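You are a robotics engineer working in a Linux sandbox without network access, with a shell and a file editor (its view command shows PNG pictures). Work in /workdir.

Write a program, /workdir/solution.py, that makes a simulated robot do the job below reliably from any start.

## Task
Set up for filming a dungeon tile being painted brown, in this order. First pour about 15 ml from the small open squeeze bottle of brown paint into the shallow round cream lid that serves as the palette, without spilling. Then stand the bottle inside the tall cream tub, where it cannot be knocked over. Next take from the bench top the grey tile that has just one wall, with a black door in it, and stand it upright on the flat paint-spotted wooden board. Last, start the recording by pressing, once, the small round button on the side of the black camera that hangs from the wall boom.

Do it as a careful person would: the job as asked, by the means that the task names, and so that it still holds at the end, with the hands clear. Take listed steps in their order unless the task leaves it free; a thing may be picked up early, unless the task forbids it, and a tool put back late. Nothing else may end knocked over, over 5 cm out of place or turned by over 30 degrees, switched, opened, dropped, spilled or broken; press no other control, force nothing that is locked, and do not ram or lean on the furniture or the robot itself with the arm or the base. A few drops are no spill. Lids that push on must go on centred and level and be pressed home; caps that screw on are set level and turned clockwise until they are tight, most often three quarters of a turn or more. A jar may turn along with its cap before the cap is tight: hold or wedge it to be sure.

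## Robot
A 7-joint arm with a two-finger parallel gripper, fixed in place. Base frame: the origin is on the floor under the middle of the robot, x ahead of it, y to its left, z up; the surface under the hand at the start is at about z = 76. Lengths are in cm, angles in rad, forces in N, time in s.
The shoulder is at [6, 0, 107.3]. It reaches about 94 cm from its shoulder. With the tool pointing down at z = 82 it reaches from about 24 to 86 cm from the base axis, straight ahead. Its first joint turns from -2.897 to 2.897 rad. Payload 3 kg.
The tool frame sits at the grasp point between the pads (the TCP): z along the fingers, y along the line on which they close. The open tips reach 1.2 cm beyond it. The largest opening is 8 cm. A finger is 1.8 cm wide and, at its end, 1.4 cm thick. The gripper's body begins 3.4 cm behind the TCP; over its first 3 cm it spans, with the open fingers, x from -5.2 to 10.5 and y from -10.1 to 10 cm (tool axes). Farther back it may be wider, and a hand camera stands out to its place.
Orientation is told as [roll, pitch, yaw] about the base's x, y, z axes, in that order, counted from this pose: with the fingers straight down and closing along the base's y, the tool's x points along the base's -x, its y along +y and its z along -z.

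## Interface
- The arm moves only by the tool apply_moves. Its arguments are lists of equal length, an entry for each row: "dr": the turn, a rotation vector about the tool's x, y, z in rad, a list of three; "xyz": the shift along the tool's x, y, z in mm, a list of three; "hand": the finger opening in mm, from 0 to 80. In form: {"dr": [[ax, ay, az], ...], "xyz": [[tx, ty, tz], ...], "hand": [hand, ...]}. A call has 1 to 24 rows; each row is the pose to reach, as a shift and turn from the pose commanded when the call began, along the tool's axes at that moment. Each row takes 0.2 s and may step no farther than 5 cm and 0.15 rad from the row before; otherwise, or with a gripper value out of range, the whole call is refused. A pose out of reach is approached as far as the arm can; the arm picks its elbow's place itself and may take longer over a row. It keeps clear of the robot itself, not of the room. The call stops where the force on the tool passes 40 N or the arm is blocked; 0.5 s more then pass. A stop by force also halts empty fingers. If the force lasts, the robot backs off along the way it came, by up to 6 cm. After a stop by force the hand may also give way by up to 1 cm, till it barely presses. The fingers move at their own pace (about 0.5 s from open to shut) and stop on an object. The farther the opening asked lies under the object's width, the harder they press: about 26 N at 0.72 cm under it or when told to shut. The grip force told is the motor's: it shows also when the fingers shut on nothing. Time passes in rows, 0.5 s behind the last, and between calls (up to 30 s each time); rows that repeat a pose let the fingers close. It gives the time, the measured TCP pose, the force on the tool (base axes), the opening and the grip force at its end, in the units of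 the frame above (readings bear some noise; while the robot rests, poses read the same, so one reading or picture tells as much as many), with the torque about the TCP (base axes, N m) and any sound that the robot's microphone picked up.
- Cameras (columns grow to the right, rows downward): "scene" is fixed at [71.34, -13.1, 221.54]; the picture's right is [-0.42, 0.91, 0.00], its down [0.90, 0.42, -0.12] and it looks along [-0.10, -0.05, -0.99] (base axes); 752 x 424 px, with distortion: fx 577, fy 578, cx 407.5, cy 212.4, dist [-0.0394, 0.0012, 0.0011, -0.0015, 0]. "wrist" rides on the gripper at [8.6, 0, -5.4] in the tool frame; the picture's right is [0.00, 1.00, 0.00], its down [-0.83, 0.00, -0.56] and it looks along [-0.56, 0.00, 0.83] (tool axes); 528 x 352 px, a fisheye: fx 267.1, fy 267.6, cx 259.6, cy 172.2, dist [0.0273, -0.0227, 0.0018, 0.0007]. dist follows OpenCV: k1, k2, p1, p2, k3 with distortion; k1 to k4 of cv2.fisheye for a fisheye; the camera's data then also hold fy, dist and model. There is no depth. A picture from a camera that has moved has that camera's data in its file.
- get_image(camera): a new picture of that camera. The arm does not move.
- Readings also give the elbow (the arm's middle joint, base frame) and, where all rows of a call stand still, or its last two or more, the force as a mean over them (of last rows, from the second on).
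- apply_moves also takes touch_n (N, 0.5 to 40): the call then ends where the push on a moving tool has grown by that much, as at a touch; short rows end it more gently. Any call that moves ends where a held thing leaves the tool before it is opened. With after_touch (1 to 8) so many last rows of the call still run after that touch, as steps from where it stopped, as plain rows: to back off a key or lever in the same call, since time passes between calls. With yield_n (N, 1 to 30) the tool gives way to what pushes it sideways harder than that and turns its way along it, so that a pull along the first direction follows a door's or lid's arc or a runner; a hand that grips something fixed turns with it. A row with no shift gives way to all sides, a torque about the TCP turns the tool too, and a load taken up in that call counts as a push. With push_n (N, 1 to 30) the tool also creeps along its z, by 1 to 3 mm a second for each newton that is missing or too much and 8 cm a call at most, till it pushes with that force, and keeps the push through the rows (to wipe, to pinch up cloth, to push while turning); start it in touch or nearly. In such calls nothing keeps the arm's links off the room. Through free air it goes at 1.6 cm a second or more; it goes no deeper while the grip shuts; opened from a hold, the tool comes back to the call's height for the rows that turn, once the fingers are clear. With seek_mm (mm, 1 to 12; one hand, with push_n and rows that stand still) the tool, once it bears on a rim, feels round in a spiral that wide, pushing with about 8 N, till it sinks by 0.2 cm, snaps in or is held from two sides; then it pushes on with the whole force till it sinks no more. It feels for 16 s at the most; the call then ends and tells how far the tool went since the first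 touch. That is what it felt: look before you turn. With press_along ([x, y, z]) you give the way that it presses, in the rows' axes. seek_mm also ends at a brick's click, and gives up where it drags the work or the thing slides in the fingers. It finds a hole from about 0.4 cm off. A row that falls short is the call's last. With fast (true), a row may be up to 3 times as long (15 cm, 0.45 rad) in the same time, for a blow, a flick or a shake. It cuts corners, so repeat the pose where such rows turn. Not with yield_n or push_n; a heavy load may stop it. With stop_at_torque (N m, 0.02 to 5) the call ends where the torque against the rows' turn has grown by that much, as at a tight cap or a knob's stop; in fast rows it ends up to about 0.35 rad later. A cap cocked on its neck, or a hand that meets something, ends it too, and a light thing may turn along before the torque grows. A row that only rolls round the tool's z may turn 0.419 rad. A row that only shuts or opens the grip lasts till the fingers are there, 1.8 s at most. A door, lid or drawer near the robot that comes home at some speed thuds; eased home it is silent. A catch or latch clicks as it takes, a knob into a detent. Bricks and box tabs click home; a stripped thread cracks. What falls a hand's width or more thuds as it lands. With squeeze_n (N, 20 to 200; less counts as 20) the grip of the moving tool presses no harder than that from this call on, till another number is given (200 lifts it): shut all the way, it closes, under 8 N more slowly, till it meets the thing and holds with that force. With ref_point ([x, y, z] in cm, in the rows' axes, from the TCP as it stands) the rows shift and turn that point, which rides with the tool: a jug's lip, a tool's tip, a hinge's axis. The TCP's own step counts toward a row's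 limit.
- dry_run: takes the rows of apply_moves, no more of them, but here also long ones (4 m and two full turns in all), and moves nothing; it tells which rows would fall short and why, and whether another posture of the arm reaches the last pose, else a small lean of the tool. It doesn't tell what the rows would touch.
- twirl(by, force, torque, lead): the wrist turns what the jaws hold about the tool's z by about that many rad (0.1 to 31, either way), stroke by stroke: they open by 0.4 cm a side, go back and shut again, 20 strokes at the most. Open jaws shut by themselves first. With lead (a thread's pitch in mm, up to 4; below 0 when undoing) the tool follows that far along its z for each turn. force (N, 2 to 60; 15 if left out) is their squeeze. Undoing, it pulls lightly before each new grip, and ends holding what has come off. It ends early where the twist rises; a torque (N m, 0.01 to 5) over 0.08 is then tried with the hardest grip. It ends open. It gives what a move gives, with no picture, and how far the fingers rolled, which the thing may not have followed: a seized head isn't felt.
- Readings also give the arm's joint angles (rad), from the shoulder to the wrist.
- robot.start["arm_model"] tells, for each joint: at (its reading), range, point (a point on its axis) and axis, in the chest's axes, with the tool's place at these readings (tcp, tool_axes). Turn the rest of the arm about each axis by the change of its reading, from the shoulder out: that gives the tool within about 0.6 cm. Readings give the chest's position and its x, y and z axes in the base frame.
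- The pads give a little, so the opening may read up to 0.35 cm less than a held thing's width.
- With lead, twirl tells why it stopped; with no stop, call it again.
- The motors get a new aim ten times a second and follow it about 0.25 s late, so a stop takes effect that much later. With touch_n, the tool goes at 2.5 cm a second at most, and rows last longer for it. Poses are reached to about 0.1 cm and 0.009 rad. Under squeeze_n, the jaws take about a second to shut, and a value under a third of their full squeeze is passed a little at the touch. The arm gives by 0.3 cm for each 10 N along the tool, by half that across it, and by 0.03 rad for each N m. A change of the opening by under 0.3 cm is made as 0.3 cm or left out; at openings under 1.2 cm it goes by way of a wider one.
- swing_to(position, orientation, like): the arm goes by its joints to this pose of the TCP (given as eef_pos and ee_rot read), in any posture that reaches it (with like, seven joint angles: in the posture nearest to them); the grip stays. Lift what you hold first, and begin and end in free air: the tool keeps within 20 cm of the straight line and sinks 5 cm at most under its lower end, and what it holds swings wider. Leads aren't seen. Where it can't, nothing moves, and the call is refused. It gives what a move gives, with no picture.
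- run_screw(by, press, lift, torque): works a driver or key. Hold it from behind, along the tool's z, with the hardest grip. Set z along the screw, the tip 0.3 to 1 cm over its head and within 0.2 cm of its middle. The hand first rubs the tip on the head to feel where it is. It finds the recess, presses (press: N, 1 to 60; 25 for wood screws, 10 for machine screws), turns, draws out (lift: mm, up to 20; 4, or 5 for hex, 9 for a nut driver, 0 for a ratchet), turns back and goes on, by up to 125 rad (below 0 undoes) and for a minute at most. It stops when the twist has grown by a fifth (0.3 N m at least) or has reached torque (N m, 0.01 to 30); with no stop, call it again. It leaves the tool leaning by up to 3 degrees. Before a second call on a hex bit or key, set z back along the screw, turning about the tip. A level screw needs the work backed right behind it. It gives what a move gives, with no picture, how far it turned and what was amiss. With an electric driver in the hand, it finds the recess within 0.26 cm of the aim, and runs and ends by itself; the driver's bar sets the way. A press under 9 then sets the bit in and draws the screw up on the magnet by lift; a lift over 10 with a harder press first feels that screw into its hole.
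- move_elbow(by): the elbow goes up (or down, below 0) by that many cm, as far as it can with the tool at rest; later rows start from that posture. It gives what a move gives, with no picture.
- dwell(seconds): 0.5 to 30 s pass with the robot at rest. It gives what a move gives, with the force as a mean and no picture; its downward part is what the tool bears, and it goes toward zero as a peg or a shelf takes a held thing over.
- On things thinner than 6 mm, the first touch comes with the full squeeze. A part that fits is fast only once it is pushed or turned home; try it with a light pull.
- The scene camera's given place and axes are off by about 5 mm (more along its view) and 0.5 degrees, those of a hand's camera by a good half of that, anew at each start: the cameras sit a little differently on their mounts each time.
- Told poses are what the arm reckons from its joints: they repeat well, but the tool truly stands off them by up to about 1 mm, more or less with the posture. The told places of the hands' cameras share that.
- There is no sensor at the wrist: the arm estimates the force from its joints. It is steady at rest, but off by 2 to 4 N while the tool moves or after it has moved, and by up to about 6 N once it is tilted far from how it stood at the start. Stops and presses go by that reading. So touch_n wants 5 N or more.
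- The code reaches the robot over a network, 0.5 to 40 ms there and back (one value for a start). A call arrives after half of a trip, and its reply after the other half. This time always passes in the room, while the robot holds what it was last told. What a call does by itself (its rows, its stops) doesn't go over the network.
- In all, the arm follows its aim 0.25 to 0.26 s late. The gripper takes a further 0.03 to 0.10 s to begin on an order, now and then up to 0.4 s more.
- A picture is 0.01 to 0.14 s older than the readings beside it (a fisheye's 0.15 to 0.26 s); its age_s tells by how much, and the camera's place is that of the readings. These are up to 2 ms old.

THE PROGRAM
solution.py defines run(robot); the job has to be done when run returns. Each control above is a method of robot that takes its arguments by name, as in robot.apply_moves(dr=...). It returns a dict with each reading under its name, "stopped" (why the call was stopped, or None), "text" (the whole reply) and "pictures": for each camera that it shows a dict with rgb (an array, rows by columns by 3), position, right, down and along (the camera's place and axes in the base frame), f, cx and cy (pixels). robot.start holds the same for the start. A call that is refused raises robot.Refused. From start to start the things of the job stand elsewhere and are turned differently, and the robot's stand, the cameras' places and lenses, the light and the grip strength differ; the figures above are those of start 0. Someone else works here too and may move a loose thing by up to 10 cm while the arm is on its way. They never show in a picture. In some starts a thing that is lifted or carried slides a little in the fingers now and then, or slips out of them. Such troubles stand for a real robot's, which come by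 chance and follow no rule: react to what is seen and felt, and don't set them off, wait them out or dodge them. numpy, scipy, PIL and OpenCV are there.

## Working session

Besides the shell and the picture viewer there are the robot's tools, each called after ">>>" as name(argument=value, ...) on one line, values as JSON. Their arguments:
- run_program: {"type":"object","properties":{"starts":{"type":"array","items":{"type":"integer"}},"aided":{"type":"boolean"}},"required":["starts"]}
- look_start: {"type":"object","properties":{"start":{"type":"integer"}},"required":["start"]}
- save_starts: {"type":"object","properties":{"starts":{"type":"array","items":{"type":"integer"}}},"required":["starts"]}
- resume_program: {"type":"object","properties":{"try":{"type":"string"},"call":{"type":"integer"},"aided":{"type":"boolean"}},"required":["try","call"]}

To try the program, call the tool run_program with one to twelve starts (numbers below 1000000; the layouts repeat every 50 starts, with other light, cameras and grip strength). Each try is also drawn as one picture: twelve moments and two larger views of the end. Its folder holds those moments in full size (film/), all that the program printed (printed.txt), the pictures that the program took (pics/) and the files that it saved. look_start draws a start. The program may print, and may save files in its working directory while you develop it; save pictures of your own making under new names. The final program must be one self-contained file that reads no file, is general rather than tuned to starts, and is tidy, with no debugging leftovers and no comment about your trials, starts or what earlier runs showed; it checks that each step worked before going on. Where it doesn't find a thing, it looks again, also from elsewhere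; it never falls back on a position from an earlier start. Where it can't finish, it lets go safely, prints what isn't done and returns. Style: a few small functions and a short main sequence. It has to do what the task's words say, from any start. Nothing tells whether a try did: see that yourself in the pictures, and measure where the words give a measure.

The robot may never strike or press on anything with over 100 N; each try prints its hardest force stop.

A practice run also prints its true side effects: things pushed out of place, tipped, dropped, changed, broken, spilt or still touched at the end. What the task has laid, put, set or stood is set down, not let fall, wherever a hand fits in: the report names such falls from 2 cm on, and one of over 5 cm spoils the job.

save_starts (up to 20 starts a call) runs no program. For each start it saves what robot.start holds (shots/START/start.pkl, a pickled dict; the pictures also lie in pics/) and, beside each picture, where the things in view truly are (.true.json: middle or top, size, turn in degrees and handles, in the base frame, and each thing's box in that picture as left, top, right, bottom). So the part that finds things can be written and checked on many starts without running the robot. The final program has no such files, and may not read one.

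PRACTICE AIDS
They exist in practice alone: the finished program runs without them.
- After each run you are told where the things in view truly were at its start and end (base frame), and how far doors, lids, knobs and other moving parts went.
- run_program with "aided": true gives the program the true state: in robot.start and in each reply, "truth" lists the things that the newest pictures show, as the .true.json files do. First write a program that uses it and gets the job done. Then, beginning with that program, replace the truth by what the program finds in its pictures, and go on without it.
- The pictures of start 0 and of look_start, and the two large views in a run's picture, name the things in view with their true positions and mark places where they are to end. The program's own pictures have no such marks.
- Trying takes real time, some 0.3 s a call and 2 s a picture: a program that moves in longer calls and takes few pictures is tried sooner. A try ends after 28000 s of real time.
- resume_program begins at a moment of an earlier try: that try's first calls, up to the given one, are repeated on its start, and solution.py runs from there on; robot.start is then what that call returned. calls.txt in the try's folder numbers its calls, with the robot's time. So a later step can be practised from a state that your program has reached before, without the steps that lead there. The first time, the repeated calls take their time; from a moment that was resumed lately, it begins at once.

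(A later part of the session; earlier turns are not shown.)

```bash
cd /workdir && ls && wc -l src/*.py && cat src/d_scene.py
```

```text
__pycache__
base.py
dev_dump.py
dev_log.py
dev_restore.py
dev_world.py
e1.py
e2.py
e3.py
ed.py
ex1.py
ex10.py
ex11.py
ex12.py
ex13.py
ex14.py
ex15.py
ex16.py
ex17.py
ex2.py
ex3.py
ex4.py
ex5.py
ex6.py
ex7.py
ex8.py
ex9.py
kin.py
lib.py
lst.py
m1.py
m2.py
m3.py
m4.py
m5.py
m6.py
m7.py
mk.sh
mkfinal.py
mont.py
o1.txt
o2.txt
par.sh
pics
runs
rv.py
shots
solution.py
src
src_v1
src_v2
src_v3
start0
t1.py
t10.py
t100.py
t101.py
t102.py
t103.py
t104.py
t105.py
t106.py
t107.py
t108.py
t109.py
t11.py
t110.py
t111.py
t112.py
t113.py
t114.py
t115.py
t116.py
t117.py
t118.py
t119.py
t12.py
t120.py
t121.py
t122.py
t123.py
t124.py
t13.py
t14.py
t15.py
t16.py
t17.py
t18.py
t19.py
t2.py
t20.py
t21.py
t22.py
t23.py
t24.py
t25.py
t26.py
t27.py
t28.py
t29.py
t3.py
t30.py
t31.py
t32.py
t33.py
t34.py
t35.py
t35.sh
t36.py
t37.py
t38.py
t39.py
t4.py
t40.py
t41.py
t42.py
t43.py
t44.py
t45.py
t46.py
t47.py
t48.py
t49.py
t5.py
t50.py
t51.py
t52.py
t53.py
t54.py
t55.py
t56.py
t57.py
t58.py
t59.py
t6.py
t60.py
t61.py
t62.py
t63.py
t64.py
t65.py
t66.py
t67.py
t68.py
t69.py
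t7.py
t70.py
t71.py
t72.py
t73.py
t74.py
t75.py
t76.py
t77.py
t78.py
t79.py
t8.py
t80.py
t81.py
t82.py
t83.py
t84.py
t85.py
t86.py
t87.py
t88.py
t89.py
t9.py
t90.py
t91.py
t92.py
t93.py
t94.py
t95.py
t96.py
t97.py
t98.py
t99.py
truth.py
v
vis.py
which.txt
   81 src/a_geom.py
   12 src/a_note.py
  313 src/b_sight.py
  321 src/c_arm.py
  229 src/d_scene.py
  384 src/e_job.py
 1340 total

# ---------------------------------------------------------------- the bench

def solid(parts, per_cm=2):
    """Points that fill these convex parts."""
    share = np.linspace(0, 1, 13)[:, None, None, None]
    points = np.concatenate([(p[:, None] * share + p * (1 - share)).reshape(-1, 3) for p in parts])
    return np.unique((points * per_cm).round(), axis=0) / per_cm


THINGS = {"board": 7.5, "bottle": 1.6, "lid": 2.9, "tub": 3.7, "tile": 3.2}  # with their radii
SOLIDS = {name: solid([points for _, points in SHAPES[name]]) for name in THINGS}
SOLIDS["camera"] = solid([(CAMERA_BODY[:, None] + ball(0, 0.7)[::4]).reshape(-1, 3), ball(KNOB + (1, 0, 0), 1.9),
                          ball((0.2, -0.2, 24.2), 1.8), *rod((-0.5, 2, 31), BOOM[1], 2.5, 3), *rod(*BOOM[1:], 3, 2)])
CLEAR_CUP = solid([rings((2.8, 0), (4, 10))])  # only the dark water in it shows


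class Scene:
    """Where the things of the job stand, and how high all else on the bench reaches."""

    def __init__(self, arm):
        self.arm, self.places, self.rests, self.cups = arm, {}, {}, []
        self.cells = grid((0, 0), 115, 1.0)
        self.levels = np.arange(0, 42, 1.5)
        self.heights = np.where(np.linalg.norm(self.cells[..., :2], axis=2) > 33, 42.0, 0.0)
        self.drift = np.zeros(3)
        above = arm.robot.start["pictures"]["scene"]
        self.middle = above["position"] + np.multiply(
            above["along"], (BENCH - above["position"][2]) / above["along"][2])

    def pose(self, name):
        return standing(self.places[name]) @ self.rests[name]

    def carve(self, view):
        """Wherever the view goes through to the mat or the floor, nothing stands that high."""
        free = (view.fitness("mat") + view.fitness("floor")) * view.open > 0.06 + view.fitness("black")
        disc = cv2.getStructuringElement(cv2.MORPH_ELLIPSE, (5, 5))
        free = np.pad(cv2.erode(cv2.medianBlur(np.uint8(free), 7), disc), 1)
        for level in self.levels:
            rows, columns = np.nonzero(self.heights > level)
            pixels = view.project(self.cells[rows, columns] + (0, 0, level)) + 1.5
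            u, v = np.clip(pixels, 0, np.array(free.shape[::-1]) - 1).astype(int).T
            self.heights[rows[free[v, u] > 0], columns[free[v, u] > 0]] = level

    def unblock(self, view):
        """Leaves out of a view what the boom and the thing in the hand hide."""
        arm = self.arm
        poses = {"camera": self.pose("camera")}
        if arm.held:
            poses[arm.held] = arm.pose @ np.linalg.inv(arm.grip)
        return view.without([apply(pose, (points[:, None] + ball(0, 0.3)[::7]).reshape(-1, 3))
                             for name, pose in poses.items() for _, points in SHAPES[name]])

    def look(self, camera="wrist"):
        view = self.arm.look(camera)
        if camera == "scene":
            view.eye = view.eye + self.drift
        self.carve(view)
        return view

    def avoid(self, but=None):
        """Tells the arm what to keep clear of."""
        full = self.levels + 0.1 < self.heights[..., None]
        full[..., 0] = False
        rows, columns, levels = np.nonzero(full & ~binary_erosion(full, border_value=1))
        points = [self.cells[rows, columns] + self.levels[levels, None] * (0, 0, 1)]
        points += [apply(standing(place), CLEAR_CUP) for place in self.cups]
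        points += [apply(self.pose(name), SOLIDS[name]) for name in self.places if name not in (but, self.arm.held)]
        self.arm.obstacles = cKDTree(np.concatenate(points))

    def go(self, way, options, costs=0.0, but=None, need=0.5, tries=4):
        """Takes the arm to the first pose of the best way(*option) and gives that option.

        The ways themselves may come close to the thing named in but. Where it is tight, it makes do with less room."""
        for count, less in enumerate((-self.arm.wariness, 0, 0.5, 1)):
            if count == 1 and but:
                self.look_round(but)
            self.avoid(but)
            ways = [way(*option) for option in options]
            ranked = self.arm.plan(ways, costs, need - less, 3 * tries if count else tries)
            self.avoid()
            for number, joints in ranked[:8]:
                if self.arm.travel(joints, 3 - count / 2):
                    return options[number]
            brief("tight")
        raise Trouble("no clear way for the arm")

    def look_round(self, name):
        """Looks at a thing from two sides, as what stands round it seems higher from afar than it is."""
        heading = None
        for _ in range(2):
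            heading = self.gaze(name, (21, 26, 32), heading)
            view = self.look()
        self.confirm(name, view)

    def spot(self, name, views, middle, reach, lead=1.0, **options):
        """Notes the thing's place if the views show it near middle, that much clearer than anywhere else."""
        found = find(name, views, middle, reach, **options)
        others = [quality for quality, place, _ in found if np.linalg.norm((place - found[0][1])[:2]) > 5]
        good = bool(found) and found[0][0] > lead * max(others + [0.3 if name == "camera" else 0.23])
        if good:
            _, self.places[name], self.rests[name] = found[0]
        return good

    def survey(self):
        """Looks over the bench from the folded arm, from more sides until all is found."""
        arm, hand, above = self.arm, [], []
        ahead = np.arctan2(self.middle[1], self.middle[0] - 6)
        here = np.clip(arm.joints[0] - ahead, -0.4, 0.4)
        for sides, lead in (([here, np.copysign(0.75, here), -np.copysign(0.75, here)], 1.25),
                            ([-0.3, 0.3], 1.1), ([1.1, -1.1], 0.85)):
            for side in sides:
                arm.travel(FOLDED + [np.clip(ahead + side, -2.4, 1.65), 0, 0, 0, 0, 0, 0.65 * side])
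                hand.append(arm.look())
                above.append(arm.look("scene"))
                if len(hand) == 1 and self.spot("camera", hand + above, self.middle, 70):
                    arm.obstacles = cKDTree(apply(self.pose("camera"), SOLIDS["camera"]))
            missing = self.take_stock(hand, above[-2:], lead)
            if not missing:
                return
            brief(f"survey missed {missing}")
        raise Trouble(f"the {missing} isn't to be found")

    def take_stock(self, hand, above, lead):
        """Finds all things and obstacles in these views; gives the name of a thing that is missing."""
        if not self.spot("camera", hand + above, self.middle, 70, lead, count=9):
            return "camera"
        views = [self.unblock(view) for view in hand + above]
        if not self.spot("board", views, self.middle, 70, lead):
            return "board"
        by_hand, from_above = (fit("board", some, self.places["board"], any_yaw=False)[0]
                               for some in (views[:len(hand)], views[len(hand):]))
        self.drift = np.clip(by_hand - from_above, -2.5, 2.5) * (1, 1, 0)  # the overhead camera's error
        for view in above:
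            view.eye = view.eye + self.drift
        self.places["camera"] = fit("camera", hand + above, self.places["camera"], any_yaw=False)[0]
        views = [self.unblock(view) for view in hand + above]
        for name in THINGS:
            if not self.spot(name, views, self.middle, 70, lead):
                return name
        self.cups = [place for quality, place, _ in find("cup", views, self.middle, 70, count=8) if quality > 0.2]
        for view in views:
            self.carve(view)
        for name, radius in THINGS.items():
            self.heights[np.linalg.norm(self.cells[..., :2] - self.places[name][:2], axis=2) < radius + 2] = 0
        return None

    def vacant(self, points):
        """Which of these points lie where nothing else has stood."""
        rows, columns = np.moveaxis(np.clip(points[..., :2].round() + 115, 0, 230).astype(int), -1, 0)
        return self.heights[rows, columns] == 0

    def over_board(self, name, margin):
        """Whether the thing's middle lies that far inside the board's edges."""
        middle = apply(np.linalg.inv(self.pose("board")), [*self.places[name][:2], BENCH])
        return (abs(middle[:2]) < BOARD_SIZE / 2 - margin).all()

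    def gaze(self, name, distances, last=None):
        """Aims the hand camera at a thing, if it can a third of a turn on from the last heading; gives the new one."""
        target = (*self.places[name][:2], BENCH + 2)
        options = list(product(HEADINGS, (40 * DEG, 50 * DEG, 62 * DEG), distances,
                               (-0.45, 0.45) if self.arm.held else (0,)))
        costs = [abs(dip - 0.87) * 4 + distance / 3 + (0 if last is None else -4 * np.cos(heading - last - 120 * DEG))
                 for heading, dip, distance, _ in options]
        return self.go(lambda *option: [self.arm.gaze(target, *option)], options, costs, need=1.5, tries=2)[0]

    def inspect(self, name):
        """Measures a thing in a near look, if need be from a new place, and gives that view."""
        for _ in range(4):
            view = self.look()
            if self.confirm(name, view):
                return view
            self.gaze(name, (17, 21, 26))
        raise Trouble(f"the {name} doesn't stay in its place")

    def search(self, name):
        """Looks for a thing that isn't where it was, from one side after another."""
        views, heading, middle = [], None, self.places[name]
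        rests, sides, lead = (TILE_RESTS, 3, 0.85) if name == "tile" else ([UPRIGHT], 2, 1.1)
        for count, reach in enumerate((14, 16, 18, 25, 25, 45), 1):
            heading = self.gaze(name, (20 + reach / 2, 30 + reach / 2), heading)
            views += [self.unblock(self.look(camera)) for camera in ("wrist", "scene")]
            vacant = None if count == 5 else self.vacant
            if self.spot(name, views, middle, reach, lead, rests=rests, vacant=vacant) and count >= sides:
                if name != "board" and self.over_board(name, -1):
                    self.rests[name] = shift(z=BOARD_HEIGHT) @ self.rests[name]
                brief(f"found {name} {self.pose(name)[:3, 3].round(1)} up {self.pose(name)[2, :3].round(1)}")
                return
        raise Trouble(f"the {name} isn't to be found")

    def measure(self, name, view):
        """Notes a thing's place anew if a near view shows it close to the old one; tells whether it does."""
        old = self.places[name]
        place, sharpness = refine(name, self.unblock(view).lenient(), old, self.rests[name])
        note("confirm", name, (place - old).round(2), round(sharpness, 2))
        least = 0.35 if self.rests[name][2, 2] > 0.9 else 0.2  # a lying tile is seen against the robot's grey stand
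        there = sharpness > least and np.linalg.norm((place - old) * (1, 1, 4)) < 1.8
        if there:
            self.places[name] = place
        if not there or sharpness < 0.42: brief(f"{'dim' if there else 'lost'} {name} {(place - old).round(2)} {sharpness:.2f}")
        return there

    def confirm(self, name, view=None):
        """Measures a thing from where the hand is, or searches; tells whether it has stayed put."""
        there = self.measure(name, view or self.look())
        if not there:
            self.search(name)
        return there

    def watch(self, name):
        """Makes sure of a thing's place at the last moment, when the hand can't go searching."""
        if not self.measure(name, self.look()):
            raise Trouble(f"the {name} has left its place")

    def passable(self, poses, but):
        """Whether the arm, as it stands and holds its load, still has room to go through these poses."""
        self.avoid(but)
        room, _ = self.arm.rate(np.array([poses]), self.arm.joints[None], limit=0.055)
        self.avoid()
        if room[0] <= -0.7: brief(f"impassable {but} {room[0]:.1f}")
        return room[0] > -0.7

    def reach(self, name, way, options, costs=0.0, **limits):
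        """Goes to the head of the best way(*option) to a thing that is still there; gives that option."""
        for _ in range(5):
            option = self.go(way, options, costs, but=name, **limits)
            if self.confirm(name) and self.passable(way(*option), name):
                return option
        raise Trouble(f"the {name} doesn't stay in its place")
```

```bash
cd /workdir && cat src/a_geom.py src/b_sight.py
```

```text
"""Pour paint into the palette lid, stand the bottle in the tub, put the doorway
tile on the board and press the record button of the hanging camera.

Lengths are in cm, angles in rad; poses are 4 x 4 matrices in the base frame."""
from copy import copy
from itertools import product

import cv2
import numpy as np
from scipy.ndimage import binary_erosion, gaussian_filter1d
from scipy.optimize import minimize
from scipy.spatial import cKDTree
from scipy.spatial.transform import Rotation

BENCH = 76.0
DEG = np.pi / 180
DOWN = np.diag([-1.0, 1.0, -1.0, 1.0])
UPRIGHT = np.eye(4)
HEADINGS = np.arange(0, 360, 15) * DEG
RANDOM = np.random.default_rng(0)


class Trouble(Exception):
    """A step can't be done."""


# ---------------------------------------------------------------- geometry

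def shift(x=0.0, y=0.0, z=0.0):
    pose = np.eye(4)
    pose[:3, 3] = x, y, z
    return pose


def turn(axis, angle):
    pose = np.eye(4)
    i, j = {"x": (1, 2), "y": (2, 0), "z": (0, 1)}[axis]
    pose[i, i] = pose[j, j] = np.cos(angle)
    pose[j, i], pose[i, j] = np.sin(angle), -np.sin(angle)
    return pose


def standing(place):
    """The pose of a thing that stands on the bench at place = (x, y, yaw)."""
    return shift(place[0], place[1], BENCH) @ turn("z", place[2])


def leaning(heading, lean):
    """The tool, turned from straight down until its fingers lean toward heading."""
    return turn("z", heading) @ turn("y", -lean) @ DOWN


def apply(pose, points):
    return np.asarray(points, float) @ pose[:3, :3].T + pose[:3, 3]


def between(a, b, count):
    """Poses on the straight way from a (left out) to b."""
    part = np.linspace(0, 1, count + 1)[1:, None]
    spin = Rotation.from_matrix(a[:3, :3].T @ b[:3, :3]).as_rotvec()
    poses = np.tile(np.eye(4), (count, 1, 1))
    poses[:, :3, :3] = a[:3, :3] @ Rotation.from_rotvec(part * spin).as_matrix()
    poses[:, :3, 3] = a[:3, 3] + part * (b[:3, 3] - a[:3, 3])
    return poses


def apart(a, b):
    """Distance and angle between two poses."""
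    cos = (np.trace(a[:3, :3].T @ b[:3, :3]) - 1) / 2
    return np.linalg.norm(a[:3, 3] - b[:3, 3]), np.arccos(np.clip(cos, -1, 1))


def rings(*profile, count=24):
    """Points on circles about the z axis, one circle for each (radius, height)."""
    a = np.linspace(0, 2 * np.pi, count, endpoint=False)
    return np.concatenate([np.c_[r * np.cos(a), r * np.sin(a), 0 * a + z] for r, z in profile])


def box(xs, ys, zs):
    return np.array(list(product(xs, ys, zs)), float)


# ---------------------------------------------------------------- the things

def ball(centre, radius):
    return rings(*[(radius * np.sin(a), radius * np.cos(a)) for a in (0.4, 1, 1.57, 2.14, 2.74)],
                 count=10) + centre


def rod(a, b, radius, pieces):
    ends = np.linspace(a, b, pieces + 1)
    return [np.r_[ball(p, radius), ball(q, radius)] for p, q in zip(ends, ends[1:])]


# Lightness, warmth and greenness against the cutting mat (log units): middle and spread.
COLOURS = {
    "mat": ((0.05, 0, 0), (0.35, 0.04, 0.04)),
    "floor": ((0.1, 0.37, 0.18), (0.3, 0.04, 0.035)),
    "black": ((-0.85, 0.13, 0), (0.3, 0.08, 0.07)),
    "grey": ((0.45, 0.13, 0), (0.3, 0.035, 0.035)),
    "stone": ((0.25, 0.14, 0), (0.4, 0.04, 0.035)),
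    "ivory": ((0.5, 0.27, 0.09), (0.4, 0.05, 0.04)),
    "cream": ((0.4, 0.39, 0.18), (0.45, 0.06, 0.045)),
    "tan": ((0.7, 0.46, 0.05), (0.25, 0.09, 0.04)),
    "brown": ((0.1, 0.5, 0.12), (0.3, 0.11, 0.05)),
    "paint": ((0, 0.62, 0.16), (0.2, 0.1, 0.05)),
    "cork": ((-0.1, 0.77, 0.12), (0.35, 0.1, 0.045)),
    "wet": ((0.45, 1.15, 0.3), (0.3, 0.22, 0.12)),
    "green": ((0, 0.15, 0.5), (0.35, 0.25, 0.17)),
}
BOTTLE_HEIGHT, BOTTLE_RADIUS, MOUTH_RADIUS = 10.1, 1.6, 0.55
LID_HEIGHT, LID_RIM, LID_BORE, LID_FLOOR = 1.8, 2.8, 2.55, 0.28
TUB_HEIGHT, TUB_FLOOR = 8.0, 0.4
BOARD_SIZE, BOARD_HEIGHT = np.array([14, 11]), 0.6
WALL_MIDDLE, WALL_THICKNESS, TILE_WIDTH = 1.85, 1.4, 5.1
BUTTON = np.array([-2.9, 2.3, 27.5])  # on the camera's side; it is pressed along the camera's x
KNOB, KNOB_RADIUS = np.array([-4.8, 4.36, 27.8]), 1.35  # the top of the clamp knob beside it

# Each thing is a list of convex parts (colours, points); later parts hide earlier ones.
FLOOR_PARTS = [("grey black", box((-2.55, 2.55), (-2.55, 2.55), (0.4, 0.85))),
               ("grey", box((-2.3, 2.3), (-2.3, 2.3), [0.85]))]
WALL_PARTS = [("grey black", box((1.15, 2.55), (-2.55, 2.55), (0.8, 5.8))),
              ("grey", box((1.3, 2.4), (-2.4, 2.4), [5.8]))]
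DOOR = ("black", box([WALL_MIDDLE], (-0.9, 0.9), (1.5, 3.8)))
CORK = ("cork", box((-2.55, 2.55), (-2.55, 2.55), (0, 0.3)))
CAMERA_BODY = apply(shift(z=26.5) @ turn("x", 15 * DEG), box((-2.4, 1.8), (-3.9, 4.6), (-1.5, 1.5)))
BOOM = [(-0.6, 2.8, 30), (3.6, 5.3, 69), (13.3, 33, 74.5)]
SHAPES = {
    "bottle": [("brown green ivory", rings((1.6, 0.1), (1.6, 4.7))),
               ("paint", rings((1.6, 4.8), (1.6, 7))),
               ("brown", rings((1.6, 7), (1.6, 8), (0.65, 9))),
               ("brown ivory", rings((0.62, 9), (0.62, 10.1)))],
    "lid": [("ivory", rings((2.92, 0), (2.92, 1.8))), ("ivory brown wet", rings((2.5, 1.8)))],
    "tub": [("cream", rings((3.1, 0), (3.65, 8)))],
    "cup": [("black", rings((2.6, 0), (3.1, 5)))],
    "board": [("tan", box(np.linspace(-7, 7, 5), np.linspace(-5.5, 5.5, 5), (0, 0.6)))],
    "tile": FLOOR_PARTS + [WALL_PARTS[0], DOOR, WALL_PARTS[1], CORK],
    "floor tile": FLOOR_PARTS,
    "corner tile": FLOOR_PARTS + [(c, apply(turn("z", a), p)) for c, p in WALL_PARTS for a in (0, np.pi / 2)],
    "paint pot": [("grey black", rings((2.1, 0), (2.1, 4.2)))],
    "camera": [("black grey", CAMERA_BODY)] + [("black", part) for part in
               [ball(KNOB + (1, 0, 0), KNOB_RADIUS), ball((0.2, -0.2, 24.2), 1.2)]
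               + rod(*BOOM[:2], 0.9, 3) + rod(*BOOM[1:], 0.9, 2)],
}
# For a first search: the colour, (radius, height) of rings inside the thing and of a ring beside it.
PROBES = {
    "bottle": ("brown", [(0.5, 5), (0.5, 6.5), (0.5, 8)], (3.5, 6.5)),
    "lid": ("ivory", [(2.5, 1.8), (1.8, 1)], (4.3, 1)),
    "tub": ("cream", [(3.2, 8), (2.5, 4), (2.5, 1)], (6, 4)),
    "cup": ("black", [(0.5, 3), (2, 3)], (5.5, 3)),
    "board": ("tan", [(2.5, 0.6), (4.8, 0.6)], (10, 0.6)),
    "tile": ("grey", [(0.8, 0.9), (2, 0.9), (1.8, 3)], (5, 0.9)),
    "camera": ("black", [(1, 27), (2, 27)], (7.5, 27)),
}
OUTLINES = {"bottle": "brown green ivory paint", "lid": "brown ivory wet", "tub": "cream", "board": "tan",
            "tile": "stone"}  # the colours that end at a thing's outline
ROUND = ("bottle", "lid", "tub", "cup", "paint pot")
# How the tile comes to rest: upright, on its back or on either side.
TILE_RESTS = [UPRIGHT, shift(-2.9, 0, 2.55) @ turn("y", 90 * DEG),
              shift(0, 2.9, 2.55) @ turn("x", 90 * DEG), shift(0, -2.9, 2.55) @ turn("x", -90 * DEG)]
# Arcs above and below the edges of the bottle's label and of its foot, on the hand camera's side.
LABEL = np.array([rings((radius, z + side * step), count=120)[40:81]
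                  for radius, z in ((BOTTLE_RADIUS, 4.75), (BOTTLE_RADIUS, 0.75), (1.55, 0.05))
                  for side in (1, -1) for step in (0.04, 0.1, 0.2, 0.35)])


# ---------------------------------------------------------------- seeing

class View:
    """A picture, its colours measured against the mat, and the pixels that the robot hides.

    The mat is the coolest colour in most pictures of a camera; the list coolest gathers these."""

    def __init__(self, picture, coolest, robot_parts=(), misplaced=0.0):
        self.camera, self.eye = picture, np.array(picture["position"]) + misplaced
        self.axes = np.array([picture["right"], picture["down"], picture["along"]])
        self.rgb = picture["rgb"].astype(np.float32)
        red, green, blue = cv2.split(np.log(cv2.GaussianBlur(self.rgb, (0, 0), 0.8) + 8))
        self.tint = np.dstack([(red + green + blue) / 3, red - blue, 2 * green - red - blue])
        self.open, self.maps, self.slack = np.float32(cv2.dilate(self.rgb.max(2), np.ones((9, 9))) >= 8), {}, 1.0
        self.open = self.without(robot_parts).open
        tints = cv2.blur(self.tint, (5, 5))[self.open > 0][::7]
        coolest.append(np.median(tints[tints[:, 1] <= np.percentile(tints[:, 1], 15)], 0))
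        mat = np.median(coolest, 0)
        for _ in range(3):
            mat = np.median(np.r_[[mat], tints[(abs(tints - mat) < (0.5, 0.1, 0.1)).all(1)]], 0)
        self.light = self.tint[..., 0].copy()
        self.tint -= mat
        self.tint[..., 0] = np.maximum(self.tint[..., 0], -1)

    def without(self, parts):
        """This view less the pixels that these convex parts hide."""
        view = copy(self)
        view.open, view.maps = self.open.copy(), {}
        for part in parts:
            if ((part - self.eye) @ self.axes[2]).min() > 0:
                cv2.fillConvexPoly(view.open, self.outline(part), 0, shift=4)
        return view

    def project(self, points):
        x, y, z = np.moveaxis((np.asarray(points) - self.eye) @ self.axes.T, -1, 0)
        k = self.camera["dist"]
        if self.camera["model"] == "fisheye":
            side = np.hypot(x, y) + 1e-9
            angle = np.minimum(np.arctan2(side, z), 1.5)
            scale = angle * np.polyval([*k[::-1], 1], angle ** 2) / side
            u, v = x * scale, y * scale
        else:
            x, y = np.clip([x, y] / np.maximum(z, 1), -2, 2)
            rr = x * x + y * y
            scale = np.polyval([k[4], k[1], k[0], 1], rr)
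            u = x * scale + 2 * k[2] * x * y + k[3] * (rr + 2 * x * x)
            v = y * scale + 2 * k[3] * x * y + k[2] * (rr + 2 * y * y)
        return np.stack([self.camera["f"] * u + self.camera["cx"],
                         self.camera["fy"] * v + self.camera["cy"]], -1).astype(np.float32)

    def bearing(self, place):
        """The heading from the camera to a place."""
        return np.arctan2(place[1] - self.eye[1], place[0] - self.eye[0])

    def outline(self, points):
        """The convex outline of points, in sixteenths of a pixel."""
        return (cv2.convexHull(self.project(points))[:, 0] * 16).round().astype(np.int32)

    def sample(self, image, points):
        """What an image of this view holds at a two-dimensional array of points (0 outside)."""
        return cv2.remap(image, self.project(points), None, cv2.INTER_LINEAR)

    def fitness(self, colour, slack=1.0):
        middle, spread = np.float32(COLOURS[colour])
        return np.exp(-0.5 * (((self.tint - middle) / spread) ** 2).sum(2) / slack ** 2)

    def lenient(self):
        """Widens the colours, for a near look that shows gloss and shade."""
        self.maps, self.slack = {}, 1.5
        return self

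    def shows(self, colours):
        """For each pixel +1 where it has one of these colours, -1 where not, 0 where hidden."""
        if colours not in self.maps:
            own = sum(self.fitness(colour, self.slack) for colour in colours.split()) / self.slack ** 3
            other = 0.02 / self.slack ** 3 + (0 if colours == "mat" else self.fitness("mat"))
            self.maps[colours] = (own - other) / (own + other) * self.open
        return self.maps[colours]

    def facing(self, shape, pose):
        """A shape's parts at a pose, without the cork underside unless that faces the camera."""
        below = (self.eye - pose[:3, 3]) @ pose[:3, 2] < 0
        return [(colours, apply(pose, points)) for colours, points in shape if below or colours != "cork"]

    def match(self, shape, pose, rim=0):
        """How well a shape at a pose explains the picture: (evidence, area) in square cm.

        With rim, a band that wide round the shape must not have its colour."""
        shape = self.facing(shape, pose)
        outlines = [self.outline(points) for _, points in shape]
        pixels = [np.linalg.norm(points.mean(0) - self.eye) / self.camera["f"] for _, points in shape]
        band, corners = int(rim / pixels[0] + 2) if rim else 0, np.concatenate(outlines) // 16
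        low = np.maximum(corners.min(0) - band - 2, 0)
        high = np.minimum(corners.max(0) + band + 3, self.open.shape[::-1])
        if (high <= low).any():
            return np.zeros(2)
        window = np.s_[low[1]:high[1], low[0]:high[0]]
        votes, cover = np.zeros((2, *self.open[window].shape), np.float32)
        for (colours, _), outline, pixel in zip(shape, outlines, pixels):
            part = cv2.fillConvexPoly(np.zeros(votes.shape, np.uint8), outline - 16 * low, 255,
                                      cv2.LINE_AA, 4) * np.float32(1 / 255)
            votes += part * (self.shows(colours)[window] * np.float32(pixel ** 2) - votes)
            cover += part * (np.float32(pixel ** 2) - cover)
        if band:
            beside = cv2.dilate(cover, np.ones((2 * band + 1,) * 2)) * (cv2.dilate(cover, np.ones((3, 3))) == 0)
            votes -= beside * np.maximum(self.shows(shape[0][0].split()[0])[window], 0)
        return np.array([votes.sum(), (cover * self.open[window]).sum()])

    def contour(self, shape, pose, colours):
        """The contrast in these colours across a shape's outline, and the most that it could be."""
        outlines = [self.outline(points) for _, points in self.facing(shape, pose)]
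        corners = np.concatenate(outlines) // 16
        low, high = np.maximum(corners.min(0) - 12, 0), np.minimum(corners.max(0) + 13, self.open.shape[::-1])
        if (high <= low).any():
            return np.zeros(2)
        window = np.s_[low[1]:high[1], low[0]:high[0]]
        cover, seen = np.zeros(4 * (high - low)[::-1], np.uint8), self.open[window]
        for outline in outlines:
            cv2.fillConvexPoly(cover, 4 * (outline - 16 * low) + 24, 255, shift=4)
        cover = cv2.resize(cover, seen.shape[::-1], interpolation=cv2.INTER_AREA) * seen / 255
        edge = cover * cv2.GaussianBlur(seen, (0, 0), 4) - seen * cv2.GaussianBlur(cover, (0, 0), 4)
        return np.array([(edge * self.shows(colours)[window]).sum(), abs(edge).sum()])

    def label(self, bottle):
        """How sharp (up to 1) the label's edges are on a bottle at this pose, and its foot if that stands."""
        colours = np.log(self.sample(self.rgb, apply(bottle, LABEL)) + 8).reshape(3, 2, -1, 3)
        upper, lower, foot = colours[:, 0] - colours[:, 1]
        edges = np.tanh(2.5 * np.array([upper @ (1, -1, -0.3), lower @ (-0.5, 0, 1), foot[:, 0]]))
        return edges[:3 if bottle[2, 3] < BENCH + 0.8 and bottle[2, 2] > 0.995 else 2].mean()


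def climb(score, start, steps, halvings):
    """Pattern search for the highest score near start."""
    best, top, steps = np.array(start, float), score(start), np.array(steps, float)
    for _ in range(halvings):
        for _ in range(12):
            before = top
            for step in np.diag(steps)[steps > 0]:
                for trial in (best + step, best - step):
                    value = score(trial)
                    if value > top:
                        best, top = trial, value
                        break
            if top == before:
                break
        steps /= 2
    return best, top


def fit(name, views, place, rest=UPRIGHT, any_yaw=True):
    """The place near this one where the thing fits best, and the evidence for it."""
    def score(trial):
        return sum(view.match(SHAPES[name], standing(trial) @ rest)[0] for view in views)

    steps = np.array([0.8, 0.8, 0 if name in ROUND else 0.2])
    starts = [place]
    if any_yaw and name not in ROUND:
        starts = sorted(([*place[:2], yaw] for yaw in np.arange(0, 360, 15) * DEG), key=score)[-4:]
    place = max((climb(score, start, steps, 1) for start in starts), key=lambda found: found[1])[0]
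    return climb(score, place, steps / 2, 3)


def refine(name, view, place, rest=UPRIGHT):
    """The place close to this one where the thing's edges are sharpest, and how sharp (up to 1)."""
    def score(step):
        trial = place + sight @ step
        contrast, length = view.contour(SHAPES[name], standing(trial) @ rest, OUTLINES[name])
        if name == "bottle":
            return 0.6 * contrast / (length + 20) + 0.4 * view.label(standing([*trial[:2], view.bearing(place)]))
        return contrast / (length + 20)

    sight = turn("z", view.bearing(place))[:3, :3]
    start = max(box((-1, -0.5, 0, 0.5, 1), (-0.8, -0.4, 0, 0.4, 0.8), [0]), key=score)
    step, sharpness = climb(score, start, [0.3, 0.2, 0 if name in ROUND else 0.08], 4)
    return place + sight @ step, sharpness


def grid(middle, reach, cell):
    line = np.arange(-reach, reach + cell / 2, cell)
    return np.stack(np.meshgrid(middle[0] + line, middle[1] + line, [BENCH], indexing="ij"), -1)[:, :, 0]


def candidates(name, views, middle, reach, count, footing, radius):
    """The places round middle that look most like the thing by colour and size, and have footing round them."""
    def around(layer, radius):
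        size = int(round(radius / 0.5))
        ring = cv2.circle(np.zeros((2 * size + 1,) * 2, np.float32), (size, size), size, 1)
        return cv2.filter2D(np.float32(layer), -1, ring / ring.sum())

    colour, inside, beside = PROBES[name]
    cells = grid(middle, reach + 12, 0.5)
    score = 0
    for (ring, height), weight in [(probe, 1 / len(inside)) for probe in inside] + [(beside, -1)]:
        layer = sum(view.sample(view.shows(colour), cells + (0, 0, height)) for view in views)
        seen = sum(view.sample(view.open, cells + (0, 0, height)) for view in views)
        score += weight * around(layer / (seen + 0.3), ring)
    score[around(footing(cells), radius) < 0.4] = -9
    score[np.linalg.norm(cells[..., :2] - middle[:2], axis=2) > reach] = -9
    score[abs(np.linalg.norm(cells[..., :2], axis=2) - 67) > 37] = -9
    peaks = (score == cv2.dilate(score, np.ones((11, 11)))) & (score > 0.25)
    return cells[peaks][np.argsort(-score[peaks])[:count]] * (1, 1, 0)


def find(name, views, middle, reach, rests=(UPRIGHT,), count=5, vacant=None):
    """Fits the thing at its likeliest places; gives (quality up to 1, place, rest)s, the best first.

    The places have mat round them or, with vacant, lie where this function allows."""
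    def on_mat(points):
        return np.max([view.sample(view.shows("mat"), points) for view in views], 0) > 0

    found, (footing, radius) = [], (vacant, 1.5) if vacant else (on_mat, PROBES[name][2][0])
    for spot in candidates(name, views, middle, reach, count, footing, radius):
        place = spot
        for _ in rests[:2]:  # rests are told apart only from close to the true place
            place, evidence, rest = max([(*fit(name, views, place, rest), rest) for rest in rests], key=lambda f: f[1])
        votes, area = sum(view.match(SHAPES[name], standing(place) @ rest, 0.8) for view in views)
        if name == "tile":
            rival = max(fit(other, views, spot)[1] for other in ("floor tile", "corner tile", "paint pot"))
            votes = min(votes, 4 * (evidence - rival) + 0.3 * area)
        if name == "camera":  # it hangs within reach, and its boom comes from the wall across the bench
            near, far = np.hypot(*place[:2]), np.hypot(*apply(standing(place), BOOM[-1])[:2])
            votes *= np.clip((110 - near) / 25, 0, 1) * (far > near + 15)
        share = footing(apply(standing(place), rings((radius, 0)))[None]).mean()
        if share > 0.3 and np.linalg.norm((place - spot)[:2]) < 6:
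            found.append((votes * min(1, share / 0.7), area, place, rest))
    most = max([entry[1] for entry in found], default=0)
    return sorted([(votes / (0.7 * area + 0.3 * most + 3), place, rest) for votes, area, place, rest in found],
                  key=lambda entry: -entry[0])
```

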